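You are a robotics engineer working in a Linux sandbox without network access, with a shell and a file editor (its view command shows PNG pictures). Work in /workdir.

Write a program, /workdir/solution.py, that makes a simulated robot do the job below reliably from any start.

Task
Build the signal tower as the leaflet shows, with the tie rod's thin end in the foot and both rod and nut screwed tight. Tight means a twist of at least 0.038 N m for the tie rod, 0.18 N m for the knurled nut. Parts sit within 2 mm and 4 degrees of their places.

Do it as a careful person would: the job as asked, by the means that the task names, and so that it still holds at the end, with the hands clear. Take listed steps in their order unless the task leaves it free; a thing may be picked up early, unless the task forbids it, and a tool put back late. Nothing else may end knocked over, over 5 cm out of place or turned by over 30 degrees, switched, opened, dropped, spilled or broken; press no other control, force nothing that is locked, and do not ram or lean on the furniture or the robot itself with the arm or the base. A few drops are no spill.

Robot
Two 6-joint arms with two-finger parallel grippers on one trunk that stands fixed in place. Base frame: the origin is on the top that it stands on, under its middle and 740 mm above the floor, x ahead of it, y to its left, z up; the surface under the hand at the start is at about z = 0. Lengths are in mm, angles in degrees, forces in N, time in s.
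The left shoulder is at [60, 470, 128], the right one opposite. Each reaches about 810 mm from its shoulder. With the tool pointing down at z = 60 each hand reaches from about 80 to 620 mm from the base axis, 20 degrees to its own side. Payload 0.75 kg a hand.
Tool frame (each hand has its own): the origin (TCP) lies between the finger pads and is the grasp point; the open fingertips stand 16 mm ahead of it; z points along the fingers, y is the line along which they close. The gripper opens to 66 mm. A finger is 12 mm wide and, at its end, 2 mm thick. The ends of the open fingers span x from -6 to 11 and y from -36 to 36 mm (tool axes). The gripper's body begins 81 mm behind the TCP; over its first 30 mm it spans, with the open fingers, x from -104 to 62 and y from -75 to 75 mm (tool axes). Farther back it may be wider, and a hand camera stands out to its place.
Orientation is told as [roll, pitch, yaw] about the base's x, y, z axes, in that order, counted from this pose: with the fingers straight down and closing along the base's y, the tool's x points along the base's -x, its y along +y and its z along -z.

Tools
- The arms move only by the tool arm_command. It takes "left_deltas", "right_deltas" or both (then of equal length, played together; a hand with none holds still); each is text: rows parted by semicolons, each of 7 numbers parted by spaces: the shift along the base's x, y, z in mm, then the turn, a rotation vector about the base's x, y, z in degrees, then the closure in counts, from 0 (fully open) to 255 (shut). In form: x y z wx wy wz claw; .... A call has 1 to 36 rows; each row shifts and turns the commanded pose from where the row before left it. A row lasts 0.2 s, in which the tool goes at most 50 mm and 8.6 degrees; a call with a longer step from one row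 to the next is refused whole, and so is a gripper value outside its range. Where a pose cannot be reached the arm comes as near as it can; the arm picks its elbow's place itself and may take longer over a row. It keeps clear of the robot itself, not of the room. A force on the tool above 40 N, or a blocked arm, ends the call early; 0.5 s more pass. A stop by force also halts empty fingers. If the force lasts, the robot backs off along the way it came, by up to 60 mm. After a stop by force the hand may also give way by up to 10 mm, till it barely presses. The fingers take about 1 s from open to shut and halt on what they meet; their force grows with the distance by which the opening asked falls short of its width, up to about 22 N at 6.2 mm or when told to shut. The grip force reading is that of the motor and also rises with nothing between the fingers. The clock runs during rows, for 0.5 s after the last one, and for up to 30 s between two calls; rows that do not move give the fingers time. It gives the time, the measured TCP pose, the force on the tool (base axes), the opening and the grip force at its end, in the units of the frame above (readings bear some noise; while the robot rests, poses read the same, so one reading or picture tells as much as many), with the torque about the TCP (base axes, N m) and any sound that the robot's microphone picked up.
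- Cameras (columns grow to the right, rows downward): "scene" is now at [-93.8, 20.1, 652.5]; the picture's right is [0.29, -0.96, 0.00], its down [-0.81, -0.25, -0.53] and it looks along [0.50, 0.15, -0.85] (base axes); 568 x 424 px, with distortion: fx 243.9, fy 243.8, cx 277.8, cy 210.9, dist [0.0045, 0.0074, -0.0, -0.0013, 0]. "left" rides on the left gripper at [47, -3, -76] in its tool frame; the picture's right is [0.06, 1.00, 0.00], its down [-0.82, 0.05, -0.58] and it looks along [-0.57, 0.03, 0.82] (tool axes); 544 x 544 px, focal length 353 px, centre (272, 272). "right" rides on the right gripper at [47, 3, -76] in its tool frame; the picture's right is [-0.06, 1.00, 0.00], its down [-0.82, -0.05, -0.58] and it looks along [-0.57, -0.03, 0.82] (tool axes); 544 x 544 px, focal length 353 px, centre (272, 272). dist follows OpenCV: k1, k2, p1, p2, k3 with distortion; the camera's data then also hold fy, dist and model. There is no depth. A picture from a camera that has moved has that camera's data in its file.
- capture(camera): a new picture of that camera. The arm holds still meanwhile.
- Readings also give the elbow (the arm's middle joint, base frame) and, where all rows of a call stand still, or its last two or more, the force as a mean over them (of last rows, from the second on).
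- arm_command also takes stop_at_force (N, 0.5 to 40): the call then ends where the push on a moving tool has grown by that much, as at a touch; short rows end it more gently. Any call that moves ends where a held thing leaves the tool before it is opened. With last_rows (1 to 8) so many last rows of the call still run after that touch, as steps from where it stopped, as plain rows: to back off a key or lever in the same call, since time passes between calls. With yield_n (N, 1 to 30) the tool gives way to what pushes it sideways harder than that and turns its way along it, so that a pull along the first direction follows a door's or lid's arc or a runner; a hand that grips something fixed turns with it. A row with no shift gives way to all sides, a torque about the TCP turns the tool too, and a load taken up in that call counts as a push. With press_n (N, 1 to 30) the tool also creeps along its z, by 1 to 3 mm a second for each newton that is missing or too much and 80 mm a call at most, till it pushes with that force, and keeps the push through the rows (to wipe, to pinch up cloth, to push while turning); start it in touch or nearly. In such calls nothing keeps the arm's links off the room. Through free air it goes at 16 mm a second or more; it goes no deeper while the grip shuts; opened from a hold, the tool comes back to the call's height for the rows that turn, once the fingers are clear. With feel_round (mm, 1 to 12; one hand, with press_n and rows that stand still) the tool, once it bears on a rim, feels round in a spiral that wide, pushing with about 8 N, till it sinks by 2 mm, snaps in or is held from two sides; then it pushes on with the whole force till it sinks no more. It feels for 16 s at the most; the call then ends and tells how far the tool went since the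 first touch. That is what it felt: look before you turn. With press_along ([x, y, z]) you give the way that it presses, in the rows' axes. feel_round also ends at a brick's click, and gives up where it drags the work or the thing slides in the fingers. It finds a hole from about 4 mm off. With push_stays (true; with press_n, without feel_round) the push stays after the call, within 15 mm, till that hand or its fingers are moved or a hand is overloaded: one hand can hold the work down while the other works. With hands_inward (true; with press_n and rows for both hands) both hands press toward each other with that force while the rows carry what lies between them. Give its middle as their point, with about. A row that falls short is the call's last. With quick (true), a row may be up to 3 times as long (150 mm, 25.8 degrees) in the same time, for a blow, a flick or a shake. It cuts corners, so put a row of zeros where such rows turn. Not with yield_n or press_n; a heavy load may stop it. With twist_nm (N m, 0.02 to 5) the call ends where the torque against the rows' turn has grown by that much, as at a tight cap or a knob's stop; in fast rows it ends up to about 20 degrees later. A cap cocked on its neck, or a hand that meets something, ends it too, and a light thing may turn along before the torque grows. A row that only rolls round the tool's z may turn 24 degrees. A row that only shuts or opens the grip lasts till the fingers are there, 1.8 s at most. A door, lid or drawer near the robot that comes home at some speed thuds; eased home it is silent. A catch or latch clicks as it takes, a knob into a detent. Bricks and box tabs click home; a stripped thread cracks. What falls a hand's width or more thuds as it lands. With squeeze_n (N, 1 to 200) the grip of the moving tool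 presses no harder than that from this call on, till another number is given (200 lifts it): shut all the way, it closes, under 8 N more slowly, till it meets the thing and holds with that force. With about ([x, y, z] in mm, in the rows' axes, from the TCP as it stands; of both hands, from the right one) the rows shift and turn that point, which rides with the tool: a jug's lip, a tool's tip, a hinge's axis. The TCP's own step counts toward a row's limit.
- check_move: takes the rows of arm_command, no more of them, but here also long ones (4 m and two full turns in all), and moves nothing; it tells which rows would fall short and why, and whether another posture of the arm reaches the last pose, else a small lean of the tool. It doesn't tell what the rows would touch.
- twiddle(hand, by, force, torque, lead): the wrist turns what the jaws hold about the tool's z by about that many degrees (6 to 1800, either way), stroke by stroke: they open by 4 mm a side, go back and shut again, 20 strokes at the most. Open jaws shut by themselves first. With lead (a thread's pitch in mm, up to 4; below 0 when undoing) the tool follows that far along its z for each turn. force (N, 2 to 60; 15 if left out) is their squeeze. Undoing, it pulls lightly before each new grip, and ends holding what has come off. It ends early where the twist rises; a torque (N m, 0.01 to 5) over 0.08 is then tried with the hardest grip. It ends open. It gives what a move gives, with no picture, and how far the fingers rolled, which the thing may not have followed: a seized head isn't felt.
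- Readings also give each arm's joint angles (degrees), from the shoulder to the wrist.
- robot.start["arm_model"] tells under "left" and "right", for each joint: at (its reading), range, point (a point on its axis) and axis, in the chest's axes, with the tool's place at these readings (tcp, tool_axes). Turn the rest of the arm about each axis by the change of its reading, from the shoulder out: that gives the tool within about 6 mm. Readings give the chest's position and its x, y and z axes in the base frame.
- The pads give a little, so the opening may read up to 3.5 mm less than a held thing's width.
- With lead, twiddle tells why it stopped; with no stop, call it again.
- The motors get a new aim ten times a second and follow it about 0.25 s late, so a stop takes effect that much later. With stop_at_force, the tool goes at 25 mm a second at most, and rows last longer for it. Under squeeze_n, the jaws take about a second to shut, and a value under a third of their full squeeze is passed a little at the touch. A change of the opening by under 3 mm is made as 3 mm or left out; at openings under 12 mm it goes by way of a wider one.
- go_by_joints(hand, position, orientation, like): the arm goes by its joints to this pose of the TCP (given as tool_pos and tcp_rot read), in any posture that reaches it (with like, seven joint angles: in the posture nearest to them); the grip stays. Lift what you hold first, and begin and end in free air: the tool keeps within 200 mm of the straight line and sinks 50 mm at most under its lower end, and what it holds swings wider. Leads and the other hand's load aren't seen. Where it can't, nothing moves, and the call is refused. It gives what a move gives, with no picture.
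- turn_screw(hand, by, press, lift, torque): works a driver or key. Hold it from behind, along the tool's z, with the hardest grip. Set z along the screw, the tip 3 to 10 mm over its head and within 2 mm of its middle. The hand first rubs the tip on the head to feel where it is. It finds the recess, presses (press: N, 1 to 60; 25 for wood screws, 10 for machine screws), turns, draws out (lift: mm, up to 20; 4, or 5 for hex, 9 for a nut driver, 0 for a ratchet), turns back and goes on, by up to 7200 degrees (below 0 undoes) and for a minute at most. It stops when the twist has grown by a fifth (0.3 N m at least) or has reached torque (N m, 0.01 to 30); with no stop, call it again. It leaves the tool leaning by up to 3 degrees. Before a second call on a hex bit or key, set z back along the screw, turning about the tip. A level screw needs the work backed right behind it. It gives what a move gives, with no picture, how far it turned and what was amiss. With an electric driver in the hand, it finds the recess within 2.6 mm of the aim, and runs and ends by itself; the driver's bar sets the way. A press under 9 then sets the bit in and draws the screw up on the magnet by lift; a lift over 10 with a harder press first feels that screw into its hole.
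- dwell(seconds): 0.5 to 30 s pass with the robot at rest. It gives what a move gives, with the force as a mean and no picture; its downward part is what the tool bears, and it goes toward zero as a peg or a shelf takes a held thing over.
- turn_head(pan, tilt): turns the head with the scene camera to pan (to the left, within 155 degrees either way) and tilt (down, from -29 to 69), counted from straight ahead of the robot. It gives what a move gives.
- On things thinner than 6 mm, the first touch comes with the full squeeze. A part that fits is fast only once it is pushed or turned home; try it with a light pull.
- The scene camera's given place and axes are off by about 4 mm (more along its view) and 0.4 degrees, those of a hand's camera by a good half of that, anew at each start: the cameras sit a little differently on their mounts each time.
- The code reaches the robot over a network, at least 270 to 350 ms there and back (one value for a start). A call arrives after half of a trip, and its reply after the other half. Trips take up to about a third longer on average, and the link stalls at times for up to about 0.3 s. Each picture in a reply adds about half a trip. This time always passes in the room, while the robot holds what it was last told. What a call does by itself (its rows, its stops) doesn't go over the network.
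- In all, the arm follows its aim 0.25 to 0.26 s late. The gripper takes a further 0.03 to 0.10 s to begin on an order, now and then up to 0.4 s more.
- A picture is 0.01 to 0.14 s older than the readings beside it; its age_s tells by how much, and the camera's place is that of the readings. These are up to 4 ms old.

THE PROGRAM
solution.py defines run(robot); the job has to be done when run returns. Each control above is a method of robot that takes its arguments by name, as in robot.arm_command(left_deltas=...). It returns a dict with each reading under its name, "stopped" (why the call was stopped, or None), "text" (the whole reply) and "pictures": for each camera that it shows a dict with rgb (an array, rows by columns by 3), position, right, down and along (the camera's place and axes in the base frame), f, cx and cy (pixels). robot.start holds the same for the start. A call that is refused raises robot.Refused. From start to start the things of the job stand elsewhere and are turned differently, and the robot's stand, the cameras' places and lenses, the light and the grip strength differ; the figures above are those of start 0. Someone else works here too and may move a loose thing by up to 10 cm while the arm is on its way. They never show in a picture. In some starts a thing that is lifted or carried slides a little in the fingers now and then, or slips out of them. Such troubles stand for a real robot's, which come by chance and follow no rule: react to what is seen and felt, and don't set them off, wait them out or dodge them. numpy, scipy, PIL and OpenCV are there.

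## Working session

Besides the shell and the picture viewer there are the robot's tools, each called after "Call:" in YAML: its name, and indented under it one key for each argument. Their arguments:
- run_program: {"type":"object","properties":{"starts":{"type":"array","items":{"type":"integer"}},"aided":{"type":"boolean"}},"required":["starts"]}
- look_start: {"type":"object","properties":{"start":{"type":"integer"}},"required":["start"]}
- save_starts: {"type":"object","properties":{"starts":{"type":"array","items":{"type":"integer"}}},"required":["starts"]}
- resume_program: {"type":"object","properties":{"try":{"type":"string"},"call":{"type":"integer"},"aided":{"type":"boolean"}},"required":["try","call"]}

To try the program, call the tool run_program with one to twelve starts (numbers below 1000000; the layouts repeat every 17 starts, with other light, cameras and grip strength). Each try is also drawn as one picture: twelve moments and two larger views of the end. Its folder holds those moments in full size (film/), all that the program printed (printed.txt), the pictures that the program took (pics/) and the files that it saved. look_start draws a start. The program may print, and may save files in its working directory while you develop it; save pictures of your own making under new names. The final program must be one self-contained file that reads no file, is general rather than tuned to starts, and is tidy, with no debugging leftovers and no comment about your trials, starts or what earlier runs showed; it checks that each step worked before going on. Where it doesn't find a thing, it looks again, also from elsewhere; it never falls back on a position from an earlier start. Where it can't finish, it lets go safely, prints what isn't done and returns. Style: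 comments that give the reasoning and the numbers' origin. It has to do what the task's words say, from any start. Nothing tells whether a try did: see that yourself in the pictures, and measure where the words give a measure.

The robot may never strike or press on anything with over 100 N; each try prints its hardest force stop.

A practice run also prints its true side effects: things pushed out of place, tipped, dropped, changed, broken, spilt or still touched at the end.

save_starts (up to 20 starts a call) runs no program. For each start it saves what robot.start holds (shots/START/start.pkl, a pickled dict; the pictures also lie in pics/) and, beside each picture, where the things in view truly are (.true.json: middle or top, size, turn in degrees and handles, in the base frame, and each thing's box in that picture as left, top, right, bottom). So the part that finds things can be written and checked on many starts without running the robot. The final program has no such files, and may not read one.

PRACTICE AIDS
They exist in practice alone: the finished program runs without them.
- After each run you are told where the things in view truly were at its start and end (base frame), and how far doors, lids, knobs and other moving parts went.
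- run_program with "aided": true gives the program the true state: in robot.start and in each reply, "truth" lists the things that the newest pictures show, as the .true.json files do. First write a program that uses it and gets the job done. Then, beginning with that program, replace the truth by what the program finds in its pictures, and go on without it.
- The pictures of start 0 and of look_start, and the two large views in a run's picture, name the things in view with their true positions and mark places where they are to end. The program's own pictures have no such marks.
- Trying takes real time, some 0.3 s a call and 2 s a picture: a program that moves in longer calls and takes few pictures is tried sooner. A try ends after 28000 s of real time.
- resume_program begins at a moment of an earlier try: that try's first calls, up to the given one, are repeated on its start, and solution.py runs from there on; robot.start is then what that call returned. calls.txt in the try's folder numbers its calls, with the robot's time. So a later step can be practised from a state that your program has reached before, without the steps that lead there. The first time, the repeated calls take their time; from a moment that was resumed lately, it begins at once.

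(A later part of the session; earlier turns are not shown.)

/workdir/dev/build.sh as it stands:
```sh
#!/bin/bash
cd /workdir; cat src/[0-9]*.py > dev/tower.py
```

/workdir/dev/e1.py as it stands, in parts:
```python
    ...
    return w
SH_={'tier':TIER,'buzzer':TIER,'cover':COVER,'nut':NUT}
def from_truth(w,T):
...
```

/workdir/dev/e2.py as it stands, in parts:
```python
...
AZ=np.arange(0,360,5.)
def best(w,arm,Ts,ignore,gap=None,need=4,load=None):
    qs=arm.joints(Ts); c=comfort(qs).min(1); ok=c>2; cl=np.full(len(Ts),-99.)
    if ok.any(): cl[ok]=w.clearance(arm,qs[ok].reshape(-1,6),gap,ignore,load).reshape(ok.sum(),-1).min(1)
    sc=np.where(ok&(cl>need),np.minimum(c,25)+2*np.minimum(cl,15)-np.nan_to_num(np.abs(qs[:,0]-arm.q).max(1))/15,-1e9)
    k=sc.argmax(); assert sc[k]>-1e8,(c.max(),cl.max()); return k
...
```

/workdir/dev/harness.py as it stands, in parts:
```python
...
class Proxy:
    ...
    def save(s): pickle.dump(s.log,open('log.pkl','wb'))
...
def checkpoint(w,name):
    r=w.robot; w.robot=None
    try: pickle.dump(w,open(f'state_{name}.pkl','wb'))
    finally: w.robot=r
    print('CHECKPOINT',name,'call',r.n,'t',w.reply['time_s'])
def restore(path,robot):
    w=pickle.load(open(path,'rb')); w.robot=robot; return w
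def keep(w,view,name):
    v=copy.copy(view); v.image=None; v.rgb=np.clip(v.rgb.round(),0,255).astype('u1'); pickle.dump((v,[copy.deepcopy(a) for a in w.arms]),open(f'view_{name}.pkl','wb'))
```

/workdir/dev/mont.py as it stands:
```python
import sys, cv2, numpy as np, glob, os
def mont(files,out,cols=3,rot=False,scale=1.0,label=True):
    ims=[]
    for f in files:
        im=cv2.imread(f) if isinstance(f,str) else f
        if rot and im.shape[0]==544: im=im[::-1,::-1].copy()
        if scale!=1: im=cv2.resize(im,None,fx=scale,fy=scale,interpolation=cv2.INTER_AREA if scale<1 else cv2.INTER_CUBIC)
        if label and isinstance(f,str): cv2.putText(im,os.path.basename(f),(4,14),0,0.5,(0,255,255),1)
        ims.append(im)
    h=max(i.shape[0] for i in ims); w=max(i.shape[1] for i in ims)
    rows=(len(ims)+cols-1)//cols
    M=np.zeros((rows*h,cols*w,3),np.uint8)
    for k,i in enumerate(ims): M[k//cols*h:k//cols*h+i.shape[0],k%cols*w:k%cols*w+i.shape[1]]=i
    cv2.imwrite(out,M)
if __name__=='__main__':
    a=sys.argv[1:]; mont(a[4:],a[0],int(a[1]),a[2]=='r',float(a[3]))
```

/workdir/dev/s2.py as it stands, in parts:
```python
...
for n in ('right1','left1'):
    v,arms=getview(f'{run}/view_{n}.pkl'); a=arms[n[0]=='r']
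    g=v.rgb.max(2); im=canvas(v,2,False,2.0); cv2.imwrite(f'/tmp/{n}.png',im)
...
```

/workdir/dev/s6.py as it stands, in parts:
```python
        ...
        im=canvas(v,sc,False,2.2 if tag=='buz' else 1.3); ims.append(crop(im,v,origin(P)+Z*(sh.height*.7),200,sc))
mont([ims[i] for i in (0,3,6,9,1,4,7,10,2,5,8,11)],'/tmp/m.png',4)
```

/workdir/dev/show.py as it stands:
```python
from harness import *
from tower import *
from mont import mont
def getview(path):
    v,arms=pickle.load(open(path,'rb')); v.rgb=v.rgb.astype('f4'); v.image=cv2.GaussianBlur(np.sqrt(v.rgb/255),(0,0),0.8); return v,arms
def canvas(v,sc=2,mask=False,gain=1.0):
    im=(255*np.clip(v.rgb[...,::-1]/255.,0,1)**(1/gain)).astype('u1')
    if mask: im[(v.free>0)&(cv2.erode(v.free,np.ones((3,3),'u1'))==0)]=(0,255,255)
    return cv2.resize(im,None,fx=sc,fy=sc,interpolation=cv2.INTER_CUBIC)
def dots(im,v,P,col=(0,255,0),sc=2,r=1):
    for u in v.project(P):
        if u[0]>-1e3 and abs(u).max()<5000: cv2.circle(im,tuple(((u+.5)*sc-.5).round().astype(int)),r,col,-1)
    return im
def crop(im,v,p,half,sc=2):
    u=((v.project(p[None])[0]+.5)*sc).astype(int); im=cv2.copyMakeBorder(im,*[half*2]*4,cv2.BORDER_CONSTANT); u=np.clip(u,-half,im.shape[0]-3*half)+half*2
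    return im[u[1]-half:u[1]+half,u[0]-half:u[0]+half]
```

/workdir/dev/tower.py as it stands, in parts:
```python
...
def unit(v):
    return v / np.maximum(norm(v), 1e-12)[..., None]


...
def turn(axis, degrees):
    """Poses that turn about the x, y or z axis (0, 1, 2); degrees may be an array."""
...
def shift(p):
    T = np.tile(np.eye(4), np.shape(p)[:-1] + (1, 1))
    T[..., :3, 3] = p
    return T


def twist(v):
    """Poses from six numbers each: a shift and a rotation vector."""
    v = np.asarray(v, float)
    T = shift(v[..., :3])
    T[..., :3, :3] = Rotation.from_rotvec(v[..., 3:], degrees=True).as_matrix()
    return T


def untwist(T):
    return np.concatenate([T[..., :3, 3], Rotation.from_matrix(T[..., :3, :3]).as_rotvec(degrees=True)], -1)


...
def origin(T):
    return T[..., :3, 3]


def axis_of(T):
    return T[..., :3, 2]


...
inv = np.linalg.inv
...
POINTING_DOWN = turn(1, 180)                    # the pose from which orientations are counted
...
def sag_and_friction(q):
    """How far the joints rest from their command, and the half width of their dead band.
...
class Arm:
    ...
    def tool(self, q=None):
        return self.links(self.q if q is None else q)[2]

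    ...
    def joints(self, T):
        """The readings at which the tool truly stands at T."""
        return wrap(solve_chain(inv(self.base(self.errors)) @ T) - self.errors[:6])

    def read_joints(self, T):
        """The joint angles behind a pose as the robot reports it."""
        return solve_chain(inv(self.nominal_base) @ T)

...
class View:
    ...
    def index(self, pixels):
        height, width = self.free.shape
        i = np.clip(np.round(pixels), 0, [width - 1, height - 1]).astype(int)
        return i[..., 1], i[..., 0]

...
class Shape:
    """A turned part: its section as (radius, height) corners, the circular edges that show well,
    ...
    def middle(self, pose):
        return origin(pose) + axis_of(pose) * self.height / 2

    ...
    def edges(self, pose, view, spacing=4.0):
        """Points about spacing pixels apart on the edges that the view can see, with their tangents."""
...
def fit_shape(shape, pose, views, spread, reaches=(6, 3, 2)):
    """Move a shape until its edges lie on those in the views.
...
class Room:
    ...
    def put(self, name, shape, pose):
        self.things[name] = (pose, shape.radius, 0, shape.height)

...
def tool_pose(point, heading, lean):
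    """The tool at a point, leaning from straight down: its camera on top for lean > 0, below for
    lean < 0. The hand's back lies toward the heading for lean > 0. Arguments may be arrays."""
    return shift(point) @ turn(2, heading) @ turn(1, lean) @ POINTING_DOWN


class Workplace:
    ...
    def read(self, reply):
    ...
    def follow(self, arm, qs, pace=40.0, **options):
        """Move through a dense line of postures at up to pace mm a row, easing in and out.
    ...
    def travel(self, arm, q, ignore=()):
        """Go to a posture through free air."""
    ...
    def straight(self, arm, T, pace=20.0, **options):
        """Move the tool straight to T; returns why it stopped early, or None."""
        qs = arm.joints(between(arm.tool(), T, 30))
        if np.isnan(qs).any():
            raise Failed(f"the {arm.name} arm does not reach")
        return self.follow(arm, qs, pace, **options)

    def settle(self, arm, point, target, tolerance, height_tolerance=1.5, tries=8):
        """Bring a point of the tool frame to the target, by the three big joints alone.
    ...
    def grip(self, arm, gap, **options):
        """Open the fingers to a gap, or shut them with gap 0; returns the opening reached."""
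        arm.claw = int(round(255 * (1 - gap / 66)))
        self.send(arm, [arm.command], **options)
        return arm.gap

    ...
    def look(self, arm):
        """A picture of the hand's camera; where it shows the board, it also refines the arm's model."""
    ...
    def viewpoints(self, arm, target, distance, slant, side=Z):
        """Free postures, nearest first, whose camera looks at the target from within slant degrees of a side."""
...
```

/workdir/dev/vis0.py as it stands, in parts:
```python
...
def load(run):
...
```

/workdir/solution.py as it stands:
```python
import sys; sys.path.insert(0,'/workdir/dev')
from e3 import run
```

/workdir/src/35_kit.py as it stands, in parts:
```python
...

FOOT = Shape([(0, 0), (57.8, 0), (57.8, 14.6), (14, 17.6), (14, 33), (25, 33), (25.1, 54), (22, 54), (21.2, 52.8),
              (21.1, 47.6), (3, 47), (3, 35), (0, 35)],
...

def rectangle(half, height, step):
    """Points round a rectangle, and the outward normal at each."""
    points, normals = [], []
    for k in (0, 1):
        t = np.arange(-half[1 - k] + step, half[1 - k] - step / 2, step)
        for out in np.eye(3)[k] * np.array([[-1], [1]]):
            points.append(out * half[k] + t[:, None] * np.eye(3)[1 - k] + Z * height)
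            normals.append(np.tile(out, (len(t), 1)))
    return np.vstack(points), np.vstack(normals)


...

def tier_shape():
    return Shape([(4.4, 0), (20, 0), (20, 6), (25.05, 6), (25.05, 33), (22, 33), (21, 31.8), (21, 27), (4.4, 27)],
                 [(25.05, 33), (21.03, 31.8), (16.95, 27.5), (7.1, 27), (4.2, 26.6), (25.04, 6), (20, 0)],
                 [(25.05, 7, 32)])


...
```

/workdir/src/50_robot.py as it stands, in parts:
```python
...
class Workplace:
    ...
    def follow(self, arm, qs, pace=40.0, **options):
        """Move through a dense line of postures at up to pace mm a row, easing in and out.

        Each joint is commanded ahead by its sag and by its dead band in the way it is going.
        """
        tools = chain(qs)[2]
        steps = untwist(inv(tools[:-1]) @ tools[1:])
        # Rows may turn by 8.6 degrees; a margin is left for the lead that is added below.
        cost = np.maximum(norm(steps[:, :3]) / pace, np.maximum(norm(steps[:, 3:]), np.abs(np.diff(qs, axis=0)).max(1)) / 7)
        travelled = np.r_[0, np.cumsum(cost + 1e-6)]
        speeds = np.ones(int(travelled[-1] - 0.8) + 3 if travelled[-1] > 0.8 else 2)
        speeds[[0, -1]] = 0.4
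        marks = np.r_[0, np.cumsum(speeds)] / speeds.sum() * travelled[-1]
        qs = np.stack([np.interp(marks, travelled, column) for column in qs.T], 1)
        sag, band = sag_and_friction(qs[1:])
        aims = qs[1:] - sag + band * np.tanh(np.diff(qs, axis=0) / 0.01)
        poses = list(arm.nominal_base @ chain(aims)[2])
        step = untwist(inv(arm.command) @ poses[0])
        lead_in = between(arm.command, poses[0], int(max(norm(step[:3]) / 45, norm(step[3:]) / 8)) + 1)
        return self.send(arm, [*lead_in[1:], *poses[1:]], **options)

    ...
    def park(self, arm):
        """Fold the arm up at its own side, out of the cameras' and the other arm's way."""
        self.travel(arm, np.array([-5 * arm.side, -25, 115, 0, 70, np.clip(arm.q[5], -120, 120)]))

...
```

```bash
cd /workdir; python - <<'EOF'
s=open('src/35_kit.py').read()
i=s.index('def tier_shape')
s=s[:i].rstrip()+'\n'
old=s[s.index('FOOT = Shape'):s.index('def rectangle')]
new='''FOOT = Shape([(0, 0), (57.8, 0), (57.8, 14.6), (14, 17.6), (14, 33.5), (25, 33.5), (25.1, 54), (22, 54), (21.1, 52.8),
              (21.1, 47.6), (4.2, 47.6), (3, 46.5), (3, 35), (0, 35)],
             [(57.82, 2), (57.84, 14.6), (25.1, 54), (21.1, 52.8), (21.07, 47.6), (3, 46.5), (25, 33.5)],
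             [(25.05, 34, 53)])
TIER_SECTION = [(7, 0), (20, 0), (20.5, 6), (25, 6), (25, 33), (22, 33), (21, 32), (21, 27), (4.35, 27), (4.35, 3)]
TIER = Shape(TIER_SECTION, [(25, 33), (20.96, 32), (16.85, 27.3), (7.3, 27.1), (4.35, 26.7), (25, 6.2), (20, 0)], [(25, 7, 32)])
BUZZER = Shape(TIER_SECTION, [(24.9, 33), (22.06, 33), (20.9, 27.2), (4.3, 26.75), (24.9, 6.2), (20, 0)], [(24.9, 7, 32)])
COVER = Shape([(7, 0), (20, 0), (20.5, 5.7), (25, 5.7), (25.1, 15), (21, 19), (4.35, 19), (4.35, 3)],
              [(21, 19), (25.1, 15), (25, 5.7), (4.1, 19), (20, 0)], [(25.05, 6, 15)])
NUT = Shape([(4.5, 0), (8.5, 0), (8.5, 5), (12.6, 5), (12.6, 16), (3.85, 16), (3.85, 1)],
            [(12.6, 16), (3.85, 16.2), (12.55, 5.2), (8.5, 0)], [(12.6, 6, 15)])
ROD = Shape([(0, 0), (1.7, 0), (2.85, 1.3), (2.85, 9), (4, 9), (4, 186.7), (3.8, 203.2), (3.1, 204), (0, 204)],
            [(2.85, 1.3), (4, 9), (3.9, 186.7), (3.75, 203.2)], [(4, 10, 186), (2.85, 2, 8), (3.8, 188, 202)])


'''
s=s.replace(old,new); open('src/35_kit.py','w').write(s)
EOF
dev/build.sh; sed -i "s/'buzzer':TIER/'buzzer':BUZZER/" dev/e1.py
cat >> dev/harness.py <<'EOF'
def reshape(w):
    import tower as t
    for n,(sh,P) in list(getattr(w,'parts',{}).items()):
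        w.parts[n]=(t.ROD if 'rod' in n else t.NUT if 'nut' in n else t.COVER if 'cover' in n else t.BUZZER if 'buzz' in n else t.TIER,P)
    for a,(sh,I) in list(w.loads.items()):
        w.loads[a]=({204:t.ROD,16:t.NUT,19:t.COVER}.get(int(sh.height),t.TIER if len(sh.rings)==7 else t.BUZZER),I)
    return w
def say(w,arm,tag=''):
    r=w.reply; print(f"[{w.robot.n} t={r['time_s']}] {tag}",'tcp',origin(arm.tool()),'cmd-read',origin(arm.command)-np.array(r[arm.name+'_tool_pos']),'F',r[arm.name+'_wrist_force'],'M',r[arm.name+'_moment'],'gap',arm.gap,r['stopped'] or '')
def extra(r):
    return ' | '.join(l for l in r['text'].split('\n') if not any(l.startswith(k) for k in ('left_','right_','chest','head','time_s')))[:600]
EOF
cat > dev/e4.py <<'EOF'
from e2 import *
def run(robot):
    robot=Proxy(robot)
    try:
        w=reshape(restore('/workdir/runs/010_start0/state_a.pkl',robot)); L,R=w.arms; w.read(robot.start)
        P=w.parts['tie rod'][1]
        def grasp(P): return tool_pose(ROD.middle(P),np.degrees(np.arctan2(-P[1,2],-P[0,2])),-28)@shift(-Z*7)
        T=grasp(P); w.grip(R,30)
        w.travel(R,R.joints(shift(Z*70)@T)); v=w.look(R); keep(w,v,'rod_pre')
        P,sc,cov=fit_shape(ROD,P,[v],[3,.3,3,1]); print('rod',untwist(P),sc,np.sqrt(np.diag(cov)),bool(v.registered),R.q)
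        T=grasp(P); w.straight(R,shift(Z*20)@T); w.straight(R,T,8); print(w.settle(R,np.zeros(3),origin(T),1.0,1.0)); say(w,R,'down')
        I=inv(R.tool())@P; w.grip(R,0); say(w,R,'gripped'); I=inv(R.tool())@P; print(untwist(I)); w.loads[R]=(ROD,I); del w.room.things['tie rod']
        w.straight(R,shift(Z*70)@R.tool()); v=w.look(R); keep(w,v,'rod_held'); say(w,R,'lifted')
        hole=origin(w.foot)+Z*47.6
        Ts=shift(hole)@turn(2,AZ)@inv(I); k=best(w,R,np.stack([shift(Z*z)@Ts for z in (40,10,0)],1),('foot',),30,2); T=Ts[k]
        w.travel(R,R.joints(shift(Z*30)@T)); say(w,R,'upright'); print(R.q); v=w.look(R); keep(w,v,'rod_up')
        print('registered',bool(v.registered))
        w.travel(L,w.viewpoints(L,hole+Z*20,170,10,unit(np.array([0,1,.9])))[0]); v=w.look(L); keep(w,v,'rod_side')
        w.T=T; checkpoint(w,'c')
    finally: robot.save()
EOF
echo "import sys; sys.path.insert(0,'/workdir/dev')
from e4 import run" > solution.py; sed -n 34,39p runs/010_start0/calls.txt
```

```text
34 65.2 s arm_command
35 65.5 s capture
36 69.5 s arm_command
37 73.2 s arm_command
38 73.5 s capture
39 78.8 s arm_command
```

Call:
resume_program:
  try: "runs/010_start0"
  call: 36
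  aided: true

```text
start 0: the program crashed; ended at 84 s after 6 calls; force stops 0; side effects: none; picture: runs/011_start0/film.png
truly, at the start (base frame, mm): buzzer middle [192.0, -181.0, 26.0], turned 104.0 degrees; white lamp tier middle [387.0, 143.0, 26.0], turned 0.0 degrees; blue lamp tier middle [276.0, -146.0, 26.0], turned -109.0 degrees; green lamp tier middle [147.0, 282.0, 26.0], turned 152.0 degrees; orange lamp tier middle [321.0, 271.0, 26.0], turned -134.0 degrees; red lamp tier middle [124.0, 196.0, 26.0], turned 111.0 degrees; tower cover middle [158.0, -103.0, 19.0], turned -56.0 degrees; tie rod middle [366.0, -158.0, 25.0], turned 0.0 degrees; knurled nut middle [326.0, -223.0, 17.0], turned 97.0 degrees; signal tower leaflet middle [527.0, 17.0, 133.0], turned -90.0 degrees; tower kit board middle [260.0, 20.0, 13.0], turned -90.0 degrees; tower foot middle [215.0, 20.0, 36.0], turned -90.0 degrees
truly, at the end (base frame, mm): buzzer middle [192.0, -181.0, 26.0], turned 104.0 degrees; white lamp tier middle [387.0, 143.0, 26.0], turned 0.0 degrees; blue lamp tier middle [276.0, -146.0, 26.0], turned -109.0 degrees; green lamp tier middle [147.0, 282.0, 26.0], turned 152.0 degrees; orange lamp tier middle [321.0, 271.0, 26.0], turned -134.0 degrees; red lamp tier middle [124.0, 196.0, 26.0], turned 111.0 degrees; tower cover middle [158.0, -103.0, 19.0], turned -56.0 degrees; tie rod middle [366.0, -158.0, 25.0], turned 0.0 degrees; knurled nut middle [326.0, -223.0, 17.0], turned 97.0 degrees; tower kit board middle [260.0, 20.0, 13.0], turned -90.0 degrees; tower foot middle [215.0, 20.0, 36.0], turned -90.0 degrees; signal tower leaflet middle [527.0, 17.0, 133.0], turned -90.0 degrees
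rod [362.08 -55.9   25.01  90.01   0.02   0.02] 0.7052631578947368 [0.08 0.3  1.82 0.74 0.11] True [ 36.83   9.86 106.88  24.64  50.99 -69.95]
[ 0.82  0.4  -0.99]
Traceback (most recent call last):
  File "/workdir/dev/e4.py", line 11, in run
    T=grasp(P); w.straight(R,shift(Z*20)@T); w.straight(R,T,8); print(w.settle(R,np.zeros(3),origin(T),1.0,1.0)); say(w,R,'down')
                                                                                                                  ~~~^^^^^^^^^^^^
  File "/workdir/dev/harness.py", line 38, in say
    r=w.reply; print(f"[{w.robot.n} t={r['time_s']}] {tag}",'tcp',origin(arm.tool()),'cmd-read',origin(arm.command)-np.array(r[arm.name+'_tool_pos']),'F',r[arm.name+'_wrist_force'],'M',r[arm.name+'_moment'],'gap',arm.gap,r['stopped'] or '')
                                                                  ^^^^^^
NameError: name 'origin' is not defined
```

```bash
cd /workdir; sed -i "s/^    r=w.reply; print(f\"\[{w.robot.n}/    from tower import origin\n&/" dev/harness.py; tail -7 dev/harness.py | cut -c1-120
```

```text
        w.loads[a]=({204:t.ROD,16:t.NUT,19:t.COVER}.get(int(sh.height),t.TIER if len(sh.rings)==7 else t.BUZZER),I)
    return w
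def say(w,arm,tag=''):
    from tower import origin
    r=w.reply; print(f"[{w.robot.n} t={r['time_s']}] {tag}",'tcp',origin(arm.tool()),'cmd-read',origin(arm.command)-np.a
def extra(r):
    return ' | '.join(l for l in r['text'].split('\n') if not any(l.startswith(k) for k in ('left_','right_','chest','he
```

Call:
resume_program:
  try: "runs/010_start0"
  call: 36

```text
start 0: the program ran to its end; ended at 98 s after 13 calls; force stops 0; side effects: sg rod is still touched; picture: runs/012_start0/film.png
truly, at the start (base frame, mm): buzzer middle [192.0, -181.0, 26.0], turned 104.0 degrees; white lamp tier middle [387.0, 143.0, 26.0], turned 0.0 degrees; blue lamp tier middle [276.0, -146.0, 26.0], turned -109.0 degrees; green lamp tier middle [147.0, 282.0, 26.0], turned 152.0 degrees; orange lamp tier middle [321.0, 271.0, 26.0], turned -134.0 degrees; red lamp tier middle [124.0, 196.0, 26.0], turned 111.0 degrees; tower cover middle [158.0, -103.0, 19.0], turned -56.0 degrees; tie rod middle [366.0, -158.0, 25.0], turned 0.0 degrees; knurled nut middle [326.0, -223.0, 17.0], turned 97.0 degrees; signal tower leaflet middle [527.0, 17.0, 133.0], turned -90.0 degrees; tower kit board middle [260.0, 20.0, 13.0], turned -90.0 degrees; tower foot middle [215.0, 20.0, 36.0], turned -90.0 degrees
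truly, at the end (base frame, mm): buzzer middle [192.0, -181.0, 26.0], turned 104.0 degrees; white lamp tier middle [387.0, 143.0, 26.0], turned 0.0 degrees; blue lamp tier middle [276.0, -146.0, 26.0], turned -109.0 degrees; green lamp tier middle [147.0, 282.0, 26.0], turned 152.0 degrees; orange lamp tier middle [321.0, 271.0, 26.0], turned -134.0 degrees; red lamp tier middle [124.0, 196.0, 26.0], turned 111.0 degrees; tower cover middle [158.0, -103.0, 19.0], turned -56.0 degrees; tie rod middle [216.0, 21.0, 190.0], turned 100.0 degrees; knurled nut middle [326.0, -223.0, 17.0], turned 97.0 degrees; tower foot middle [215.0, 20.0, 36.0], turned -90.0 degrees; tower kit board middle [260.0, 20.0, 13.0], turned -90.0 degrees; signal tower leaflet middle [527.0, 17.0, 133.0], turned -90.0 degrees
rod [362.12 -55.76  25.05  90.03   0.01   0.01] 0.6595744680851063 [0.08 0.3  1.84 0.74 0.11] True [ 36.69   9.85 107.03  24.96  50.84 -70.32]
[ 0.34  0.1  -0.38]
[6 t=83.4] down tcp [ 361.8  -161.14   31.56] cmd-read [3.7  2.92 5.22] F [-1.1, -0.8, 0.7] M [-0.02, 0.0, 0.02] gap 30.0 
[7 t=84.9] gripped tcp [ 362.1  -161.43   30.55] cmd-read [3.4  3.22 6.22] F [0.0, -1.0, 0.5] M [-0.03, 0.05, 0.01] gap 6.8 
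[-91.     1.04  53.97 -88.62  89.77 -54.25]
[9 t=86.8] lifted tcp [ 360.38 -161.57   99.58] cmd-read [ 5.31  4.31 17.52] F [0.2, 1.5, -4.0] M [0.05, -0.06, 0.02] gap 6.8 
[10 t=92.8] upright tcp [205.92  19.5  194.17] cmd-read [-1.81 -0.26  5.38] F [0.6, 0.4, 0.9] M [0.03, 0.11, 0.03] gap 6.8 
[ 92.55  16.13  96.26 -74.63  59.9  -78.23]
registered True
CHECKPOINT c call 13 t 97.3
```

```bash
cd /workdir/dev; cat > s8.py <<'EOF'
from show import *
run=sys.argv[1]; w=reshape(restore(run+'/state_c.pkl',None)); L,R=w.arms; I=w.loads[R][1]; ims=[]; vs={}
for n in ('rod_pre','rod_held','rod_up','rod_side'):
    v,arms=getview(f'{run}/view_{n}.pkl'); vs[n]=v; im=canvas(v,1.25,True,1.3)
    P=w.parts['tie rod'][1] if n=='rod_pre' else arms[1].tool(v.q if n!='rod_side' else None)@I
    dots(im,v,ROD.edges(P,v,12)[0],sc=1.25); ims.append(im); v.P=P
mont(ims,'/tmp/m.png',2)
for ns in (['rod_held'],['rod_up'],['rod_side'],['rod_up','rod_side']):
    P=vs[ns[0]].P; Q,sc,cov=fit_shape(ROD,P,[vs[n] for n in ns],[1,1,1,2],(5,3,2)); print(ns,origin(P),origin(Q),axis_of(Q)*57.3,sc,np.sqrt(np.diag(cov)),untwist(inv(P)@Q))
EOF
python s8.py ../runs/012_start0
```

```text
['rod_held'] [361.03 -56.44  95.48] [360.99 -56.39  95.7 ] [ -0.03 -57.3   -0.45] 0.6625 [0.09 0.85 0.98 0.54 0.07] [-0.04  0.22 -0.05  0.42 -0.15 -0.  ]
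['rod_up'] [211.74  21.52  89.54] [212.23  21.62  89.4 ] [-0.22 -0.49 57.3 ] 0.76 [0.04 0.46 0.98 0.32 0.05] [-0.12 -0.49 -0.14 -0.37 -0.1   0.  ]
['rod_side'] [210.74  21.93  87.59] [211.32  21.23  87.66] [-0.58  0.3  57.3 ] 0.46153846153846156 [0.77 0.54 0.86 0.54 0.77] [-0.87 -0.23  0.07 -0.34  0.58 -0.  ]
['rod_up', 'rod_side'] [211.74  21.52  89.54] [212.06  21.62  89.28] [ 0.49 -0.25 57.3 ] 0.7951807228915663 [0.04 0.13 0.37 0.12 0.04] [-0.04 -0.34 -0.26  0.37 -0.18 -0.  ]
```

View /tmp/m.png

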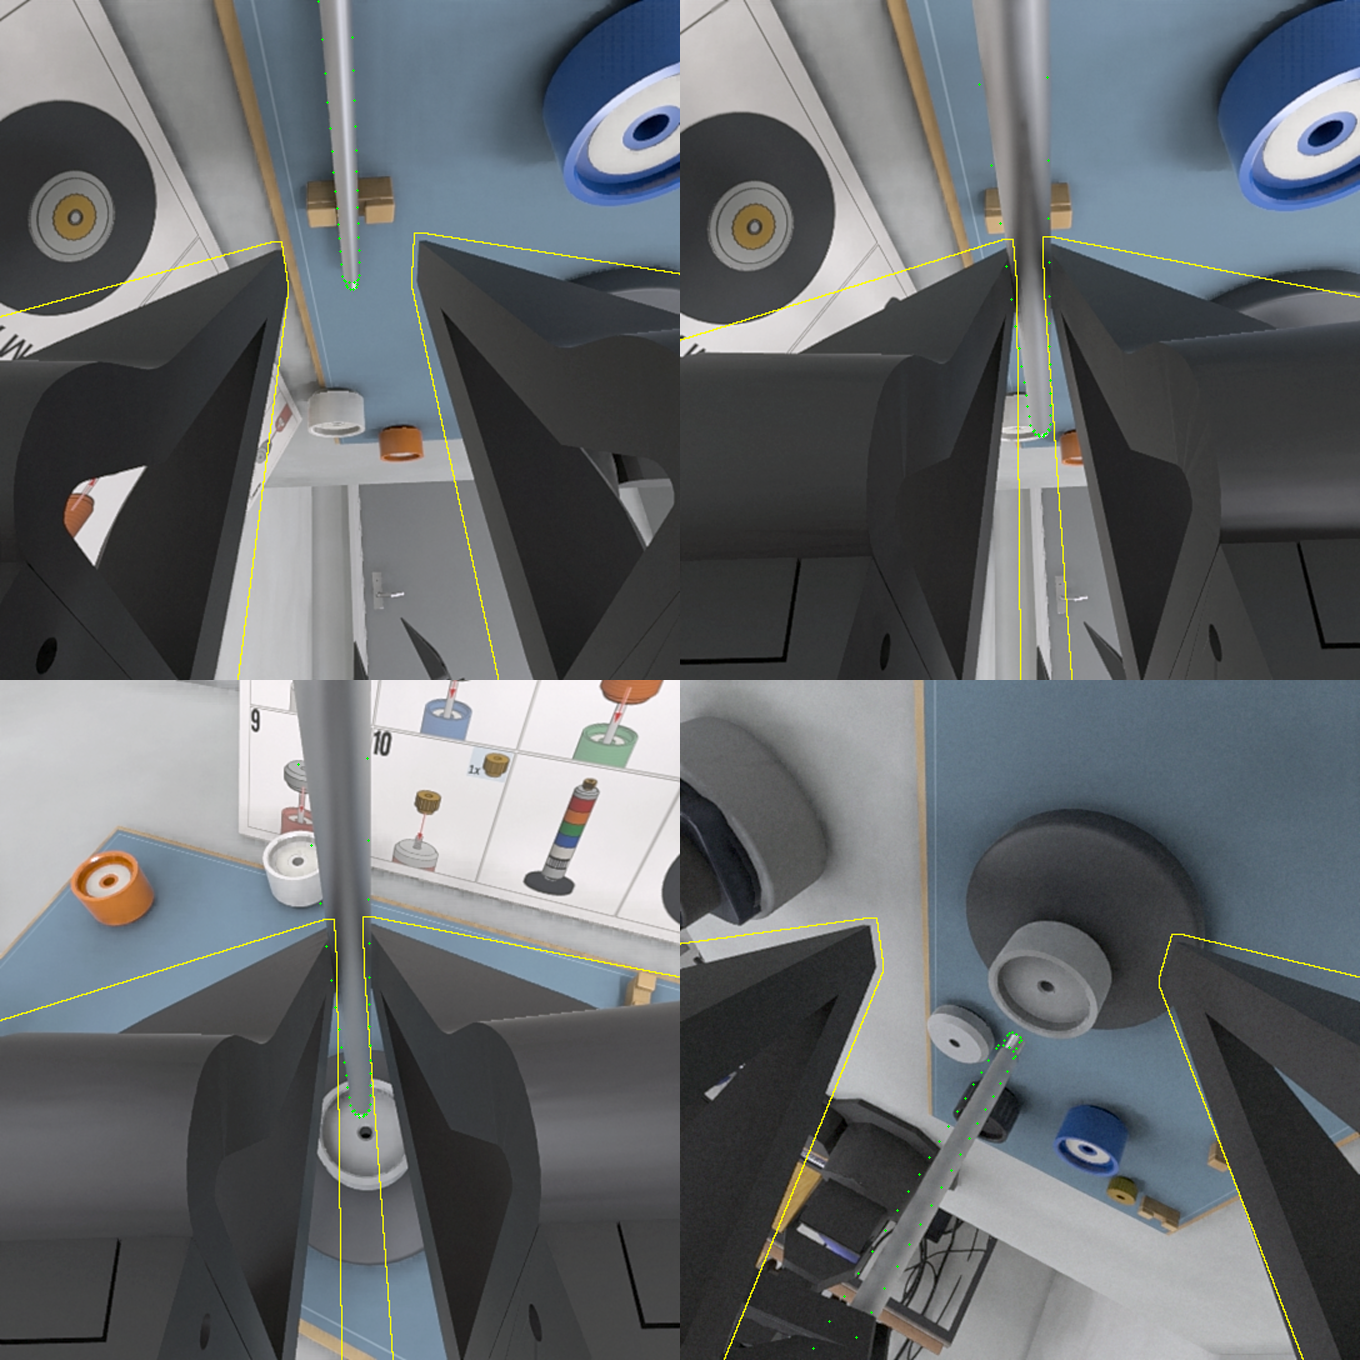

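```bash
cd /workdir; cat > dev/e5.py <<'EOF'
from e2 import *
def side(w,L,P,tag):
    v=w.look(L); keep(w,v,tag); Q,sc,cov=fit_shape(ROD,P,[v],[1,1,2,2],(5,3,2)); print('   side',tag,origin(Q),axis_of(Q)*57.3,round(sc,2)); return Q
def run(robot):
    robot=Proxy(robot)
    try:
        w=reshape(restore('/workdir/runs/012_start0/state_c.pkl',robot)); L,R=w.arms; w.read(robot.start)
        I=w.loads[R][1]; hole=origin(w.foot)+Z*47.6; print('hole',hole)
        v=w.look(R); Q,sc,cov=fit_shape(ROD,R.tool(v.q)@I,[v],[1,1,1,2],(5,3,2)); I=inv(R.tool(v.q))@Q; w.loads[R]=(ROD,I); tip=origin(I)
        def now(): return R.tool()@I
        w.straight(R,shift(hole+Z*5-origin(now()))@R.tool(),8); print(origin(now())-hole)
        print('settle',w.settle(R,tip,hole+Z*4,0.6,1.5),robot.n); say(w,R); side(w,L,now(),'a')
        q0=R.q.copy(); T0=R.tool()
        for dz in (4,7,10,13):
            q=R.joints(shift(-Z*dz)@T0); w.follow(R,np.array([R.q,q]),3); say(w,R,f'dz {dz} tip {origin(now())-hole}'); print(extra(w.reply))
        side(w,L,now(),'b'); checkpoint(w,'d')
        w.grip(R,30); say(w,R,'open'); side(w,L,now(),'c'); v=w.look(R); keep(w,v,'own')
        w.read(robot.dwell(seconds=2)); side(w,L,now(),'d'); checkpoint(w,'e')
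    finally: robot.save()
EOF
echo "import sys; sys.path.insert(0,'/workdir/dev')
from e5 import run" > solution.py; cat runs/012_start0/calls.txt | tail -3
```

```text
47 93.1 s capture
48 97.3 s arm_command
49 97.7 s capture
```

Call:
resume_program:
  try: "runs/012_start0"
  call: 49

```text
start 0: the program ran to its end; ended at 125 s after 21 calls; force stops 0; side effects: none; picture: runs/013_start0/film.png
truly, at the start (base frame, mm): buzzer middle [192.0, -181.0, 26.0], turned 104.0 degrees; white lamp tier middle [387.0, 143.0, 26.0], turned 0.0 degrees; blue lamp tier middle [276.0, -146.0, 26.0], turned -109.0 degrees; green lamp tier middle [147.0, 282.0, 26.0], turned 152.0 degrees; orange lamp tier middle [321.0, 271.0, 26.0], turned -134.0 degrees; red lamp tier middle [124.0, 196.0, 26.0], turned 111.0 degrees; tower cover middle [158.0, -103.0, 19.0], turned -56.0 degrees; tie rod middle [366.0, -158.0, 25.0], turned 0.0 degrees; knurled nut middle [326.0, -223.0, 17.0], turned 97.0 degrees; signal tower leaflet middle [527.0, 17.0, 133.0], turned -90.0 degrees; tower kit board middle [260.0, 20.0, 13.0], turned -90.0 degrees; tower foot middle [215.0, 20.0, 36.0], turned -90.0 degrees
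truly, at the end (base frame, mm): buzzer middle [192.0, -181.0, 26.0], turned 104.0 degrees; white lamp tier middle [387.0, 143.0, 26.0], turned 0.0 degrees; blue lamp tier middle [276.0, -146.0, 26.0], turned -109.0 degrees; green lamp tier middle [147.0, 282.0, 26.0], turned 152.0 degrees; orange lamp tier middle [321.0, 271.0, 26.0], turned -134.0 degrees; red lamp tier middle [124.0, 196.0, 26.0], turned 111.0 degrees; tower cover middle [158.0, -103.0, 19.0], turned -56.0 degrees; tie rod middle [215.0, 20.0, 156.0], turned 101.0 degrees; knurled nut middle [326.0, -223.0, 17.0], turned 97.0 degrees; tower foot middle [215.0, 20.0, 36.0], turned -90.0 degrees; tower kit board middle [260.0, 20.0, 13.0], turned -90.0 degrees; signal tower leaflet middle [527.0, 17.0, 133.0], turned -90.0 degrees
hole [211.29  20.01  56.62]
[0.43 2.13 6.84]
settle [-0.64 -0.73  0.22] 10
[10 t=110.6]  tcp [205.9   18.65 165.99] cmd-read [ 0.29  1.48 15.54] F [0.4, 0.4, -1.0] M [-0.02, 0.0, -0.03] gap 6.8 
   side a [213.42  20.3   60.69] [-0.83  0.35 57.29] 0.48
[12 t=112.7] dz 4 tip [1.04 1.43 0.18] tcp [206.06  19.25 162.37] cmd-read [0.24 0.8  6.65] F [-0.4, 1.4, 1.1] M [-0.09, -0.03, -0.06] gap 6.8 
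right joints allow a turn about the tool's z of: [240.0, -100.0]
[13 t=114.2] dz 7 tip [ 0.72  1.83 -0.9 ] tcp [205.53  19.62 161.28] cmd-read [-1.08  0.8   4.73] F [-0.8, -0.6, 1.8] M [-0.08, 0.07, 0.06] gap 6.8 
right joints allow a turn about the tool's z of: [240.0, -100.0]
[14 t=115.9] dz 10 tip [-0.14  2.24 -2.75] tcp [204.64  19.67 159.42] cmd-read [3.16 0.02 3.51] F [-2.9, -1.8, 3.6] M [-0.04, 0.08, 0.0] gap 6.8 
right joints allow a turn about the tool's z of: [240.0, -100.0]
[15 t=117.5] dz 13 tip [ 0.24  2.57 -2.84] tcp [204.73  19.41 159.29] cmd-read [ 4.25 -0.21  0.29] F [-3.7, -7.3, 6.8] M [0.0, 0.08, 0.04] gap 7.2 
right joints allow a turn about the tool's z of: [240.0, -100.0]
   side b [211.61  20.95  54.42] [-0.38  0.43 57.3 ] 0.58
CHECKPOINT d call 16 t 117.5
[17 t=119.8] open tcp [207.49  18.88 153.55] cmd-read [1.45 0.19 6.09] F [0.5, -1.2, 0.8] M [-0.05, -0.07, 0.0] gap 30.0 
   side c [214.52  20.64  48.02] [-0.62  0.39 57.3 ] 0.24
   side d [213.22  20.93  47.47] [-0.62  0.59 57.29] 0.33
CHECKPOINT e call 21 t 123.9
```

```bash
cd /workdir/dev; cat > j1.py <<'EOF'
from show import *
run=sys.argv[1]; w=restore(sys.argv[2],None); a=w.arms[int(sys.argv[3])]
log=pickle.load(open(run+'/log.pkl','rb')); C=a.command.copy()
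def rq(r):
    T=shift(np.array(r[a.name+'_tool_pos'],float)); T[:3,:3]=Rotation.from_euler('xyz',r[a.name+'_tcp_rot'],degrees=True).as_matrix(); return a.read_joints(T@POINTING_DOWN)
q=rq(log[0][2]); c=a.read_joints(C)
for i,(n,kw,r) in enumerate(log):
    if n=='arm_command' and a.name+'_deltas' in kw:
        for row in kw[a.name+'_deltas'].split(';'):
            v=np.array(row.split(),float); C[:3,3]+=v[:3]; C[:3,:3]=twist(np.r_[0,0,0,v[3:6]])[:3,:3]@C[:3,:3]
        q2=rq(r); c2=a.read_joints(C); s,b=sag_and_friction(q2)
        print(i,'dcmd',c2-c,'dq',q2-q,'q-c-sag',q2-c2-s,'band',b[:3]); q,c=q2,c2
EOF
python j1.py ../runs/013_start0 ../runs/012_start0/state_c.pkl 1
```

```text
2 dcmd [-0.38  1.84  2.51 -2.53 -1.59  5.23] dq [ 0.04  1.87  2.41 -2.76 -1.25  5.05] q-c-sag [ 0.12 -0.44 -0.85 -0.02  0.28 -0.21] band [0.32 0.63 0.36]
3 dcmd [ 0.12 -0.44 -0.1  -0.02  0.28 -0.21] dq [-0.   -0.01  0.21 -0.01 -0.03 -0.03] q-c-sag [-0.   -0.01 -0.54 -0.01 -0.03 -0.03] band [0.32 0.63 0.36]
4 dcmd [-0.   -0.01  0.01 -0.01 -0.03 -0.03] dq [ 0.02  0.03 -0.02  0.04  0.11 -0.  ] q-c-sag [ 0.02  0.03 -0.57  0.03  0.11 -0.  ] band [0.32 0.63 0.36]
5 dcmd [ 0.02  0.88 -0.57  0.04  0.11 -0.  ] dq [-0.04  0.14  0.03 -0.03 -0.16 -0.03] q-c-sag [-0.04 -0.72  0.03 -0.03 -0.16 -0.03] band [0.32 0.63 0.36]
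6 dcmd [-0.04 -0.72  0.51 -0.03 -0.16 -0.03] dq [ 0.03  0.06 -0.07  0.05  0.13 -0.02] q-c-sag [ 0.03  0.06 -0.56  0.05  0.13 -0.02] band [0.32 0.63 0.36]
7 dcmd [ 0.03  0.06 -0.09  0.05  0.13 -0.02] dq [-0.01 -0.01  0.04 -0.02 -0.02  0.03] q-c-sag [-0.01 -0.01 -0.44 -0.02 -0.02  0.03] band [0.32 0.63 0.36]
8 dcmd [-0.01 -0.01  0.02 -0.02 -0.02  0.03] dq [-0.02 -0.04  0.08 -0.07 -0.11  0.02] q-c-sag [-0.02 -0.04 -0.37 -0.07 -0.11  0.02] band [0.32 0.63 0.36]
9 dcmd [-0.02 -0.78  0.13 -0.07 -0.11  0.02] dq [ 0.03  0.02  0.04 -0.06 -0.03 -0.14] q-c-sag [ 0.03  0.76 -0.45 -0.06 -0.03 -0.14] band [0.32 0.63 0.36]
10 dcmd [ 0.03  0.61 -0.45 -0.06 -0.03 -0.14] dq [-0.   -0.04  0.08 -0.17 -0.08  0.13] q-c-sag [-0.    0.11  0.08 -0.17 -0.08  0.13] band [0.32 0.63 0.36]
12 dcmd [-0.01  1.09  0.77 -0.69 -0.32  1.09] dq [-0.04  0.32  0.37 -0.65 -0.4   0.75] q-c-sag [-0.03 -0.66 -0.31 -0.13 -0.16 -0.21] band [0.32 0.64 0.36]
13 dcmd [ 0.23  0.26  0.24 -0.27 -0.05  0.56] dq [ 0.08  0.14  0.09 -0.26 -0.02  0.29] q-c-sag [-0.18 -0.78 -0.46 -0.11 -0.13 -0.48] band [0.32 0.64 0.36]
14 dcmd [-0.4   0.26  0.23 -0.31 -0.21  0.56] dq [ 0.11  0.1   0.32 -0.4  -0.17  0.69] q-c-sag [ 0.33 -0.95 -0.37 -0.2  -0.08 -0.36] band [0.32 0.64 0.36]
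15 dcmd [-0.14  0.27  0.23 -0.19 -0.12  0.56] dq [ 0.06  0.05  0.14 -0.39  0.14  0.68] q-c-sag [ 0.52 -1.17 -0.46 -0.4   0.18 -0.24] band [0.32 0.64 0.36]
17 dcmd [0. 0. 0. 0. 0. 0.] dq [-0.33  0.64  0.07 -0.08 -0.05  0.13] q-c-sag [ 0.19 -0.53 -0.39 -0.48  0.12 -0.12] band [0.32 0.64 0.35]
```

```bash
cd /workdir; python - <<'EOF'
s=open('src/50_robot.py').read()
old=s[s.index("        sag, band = sag_and_friction(qs[1:])"):s.index("        poses = list(arm.nominal_base")]
new='''        sag, band = sag_and_friction(qs)
        # A joint at rest keeps its lead; one that rests with more than the usual lead needs that much.
        lead, aims = arm.read_joints(arm.command) - arm.q + sag[0], []
        for k in range(1, len(qs)):
            way = np.sign(qs[k] - qs[k - 1]) * (np.abs(qs[k] - qs[k - 1]) > 0.005)
            needed = np.clip(way * lead, band[k], band[k] + 0.6) if np.abs(qs[k] - qs[0]).max() < 8 else band[k]
            lead = np.where(way == 0, lead, way * needed)
            aims.append(qs[k] - sag[k] + lead)
        aims = np.array(aims)
'''
s=s.replace(old,new); open('src/50_robot.py','w').write(s)
EOF
dev/build.sh
cat > dev/e6.py <<'EOF'
from e5 import *
def run(robot):
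    robot=Proxy(robot)
    try:
        w=reshape(restore('/workdir/runs/013_start0/state_e.pkl',robot)); L,R=w.arms; w.read(robot.start)
        hole=origin(w.foot)+Z*47.6; del w.loads[R]; P=shift(hole-Z*2.6)
        T=R.tool(); back=unit(axis_of(T)*[1,1,0]); w.straight(R,shift(-back*60)@T); w.room.put('tie rod',ROD,P)
        w.park(L); w.travel(R,w.viewpoints(R,hole+Z*100,260,10,unit(np.array([0.2,-1,.7])))[0]); v=w.look(R); keep(w,v,'stand')
        P,sc,cov=fit_shape(ROD,P,[v],[1,1,2,2],(5,3,2)); print('stand',origin(P),axis_of(P)*57.3,sc)
        G=tool_pose(hole+Z*165,AZ,0); w.grip(L,40)
        k=best(w,L,np.stack([G@shift(X*d) for d in (50,25,0)],1),('tie rod','arm'),40,2); G=G[k]
        w.travel(L,L.joints(G@shift(X*50))); print(L.q); v=w.look(L); keep(w,v,'pre'); print(bool(v.registered))
        w.straight(L,G,10); n=robot.n; print('settle',w.settle(L,np.zeros(3),origin(G),0.6,2),robot.n-n,untwist(inv(G)@L.tool())); v=w.look(L); keep(w,v,'at'); print(bool(v.registered))
        w.G=G; say(w,L); checkpoint(w,'f')
        for k in range(3):
            r=w.read(robot.twiddle(hand='left',by=1800,lead=1.0,force=15,torque=0.07)); say(w,L,'twiddle'); print(L.q,extra(r),[k for k in r if not k.startswith(('left','right'))])
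            v=w.look(R); keep(w,v,f'tw{k}')
            if r['stopped']: break
        checkpoint(w,'g')
    finally: robot.save()
EOF
echo "import sys; sys.path.insert(0,'/workdir/dev')
from e6 import run" > solution.py; cat runs/013_start0/calls.txt | tail -1
```

```text
70 124.3 s capture
```

Call:
resume_program:
  try: "runs/013_start0"
  call: 70

```text
start 0: the program ran to its end; ended at 197 s after 19 calls; force stops 0; side effects: sg rod is still touched; picture: runs/014_start0/film.png
truly, at the start (base frame, mm): buzzer middle [192.0, -181.0, 26.0], turned 104.0 degrees; white lamp tier middle [387.0, 143.0, 26.0], turned 0.0 degrees; blue lamp tier middle [276.0, -146.0, 26.0], turned -109.0 degrees; green lamp tier middle [147.0, 282.0, 26.0], turned 152.0 degrees; orange lamp tier middle [321.0, 271.0, 26.0], turned -134.0 degrees; red lamp tier middle [124.0, 196.0, 26.0], turned 111.0 degrees; tower cover middle [158.0, -103.0, 19.0], turned -56.0 degrees; tie rod middle [366.0, -158.0, 25.0], turned 0.0 degrees; knurled nut middle [326.0, -223.0, 17.0], turned 97.0 degrees; signal tower leaflet middle [527.0, 17.0, 133.0], turned -90.0 degrees; tower kit board middle [260.0, 20.0, 13.0], turned -90.0 degrees; tower foot middle [215.0, 20.0, 36.0], turned -90.0 degrees
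truly, at the end (base frame, mm): buzzer middle [192.0, -181.0, 26.0], turned 104.0 degrees; white lamp tier middle [387.0, 143.0, 26.0], turned 0.0 degrees; blue lamp tier middle [276.0, -146.0, 26.0], turned -109.0 degrees; green lamp tier middle [147.0, 282.0, 26.0], turned 152.0 degrees; orange lamp tier middle [321.0, 271.0, 26.0], turned -134.0 degrees; red lamp tier middle [124.0, 196.0, 26.0], turned 111.0 degrees; tower cover middle [158.0, -103.0, 19.0], turned -56.0 degrees; tie rod middle [215.0, 20.0, 156.0], turned 19.0 degrees; knurled nut middle [326.0, -223.0, 17.0], turned 97.0 degrees; tower foot middle [215.0, 20.0, 36.0], turned -90.0 degrees; tower kit board middle [260.0, 20.0, 13.0], turned -90.0 degrees; signal tower leaflet middle [527.0, 17.0, 133.0], turned -90.0 degrees
stand [211.23  20.34  54.02] [ 0.02 -0.21 57.3 ] 0.9583333333333334
[-63.22  23.35  58.21  -1.95 101.26  87.49]
True
settle [-0.29  1.24 -0.37] 8 [-0.36  1.22 -0.37 -0.23  0.1  -0.21]
True
[17 t=151.9]  tcp [211.49  18.79 222.  ] cmd-read [-2.56 -0.29  4.69] F [0.1, -1.4, 1.2] M [0.08, 0.05, -0.02] gap 39.9 
CHECKPOINT f call 17 t 151.9
[18 t=196.0] twiddle tcp [211.27  20.09 219.85] cmd-read [-2.36 -1.59  6.69] F [2.0, -2.9, -0.8] M [0.02, 0.0, 0.03] gap 7.2 the arm has no room for the strokes
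[-69.45  25.65  54.95  -1.27 102.92 168.09] fingers rolled: 85.0 | strokes: 4 | stopped: the arm has no room for the strokes ['stopped', 'text', 'time_s', 'chest position', 'chest axes', 'head pan, tilt', 'fingers rolled', 'strokes', 'pictures']
CHECKPOINT g call 19 t 196.0
```

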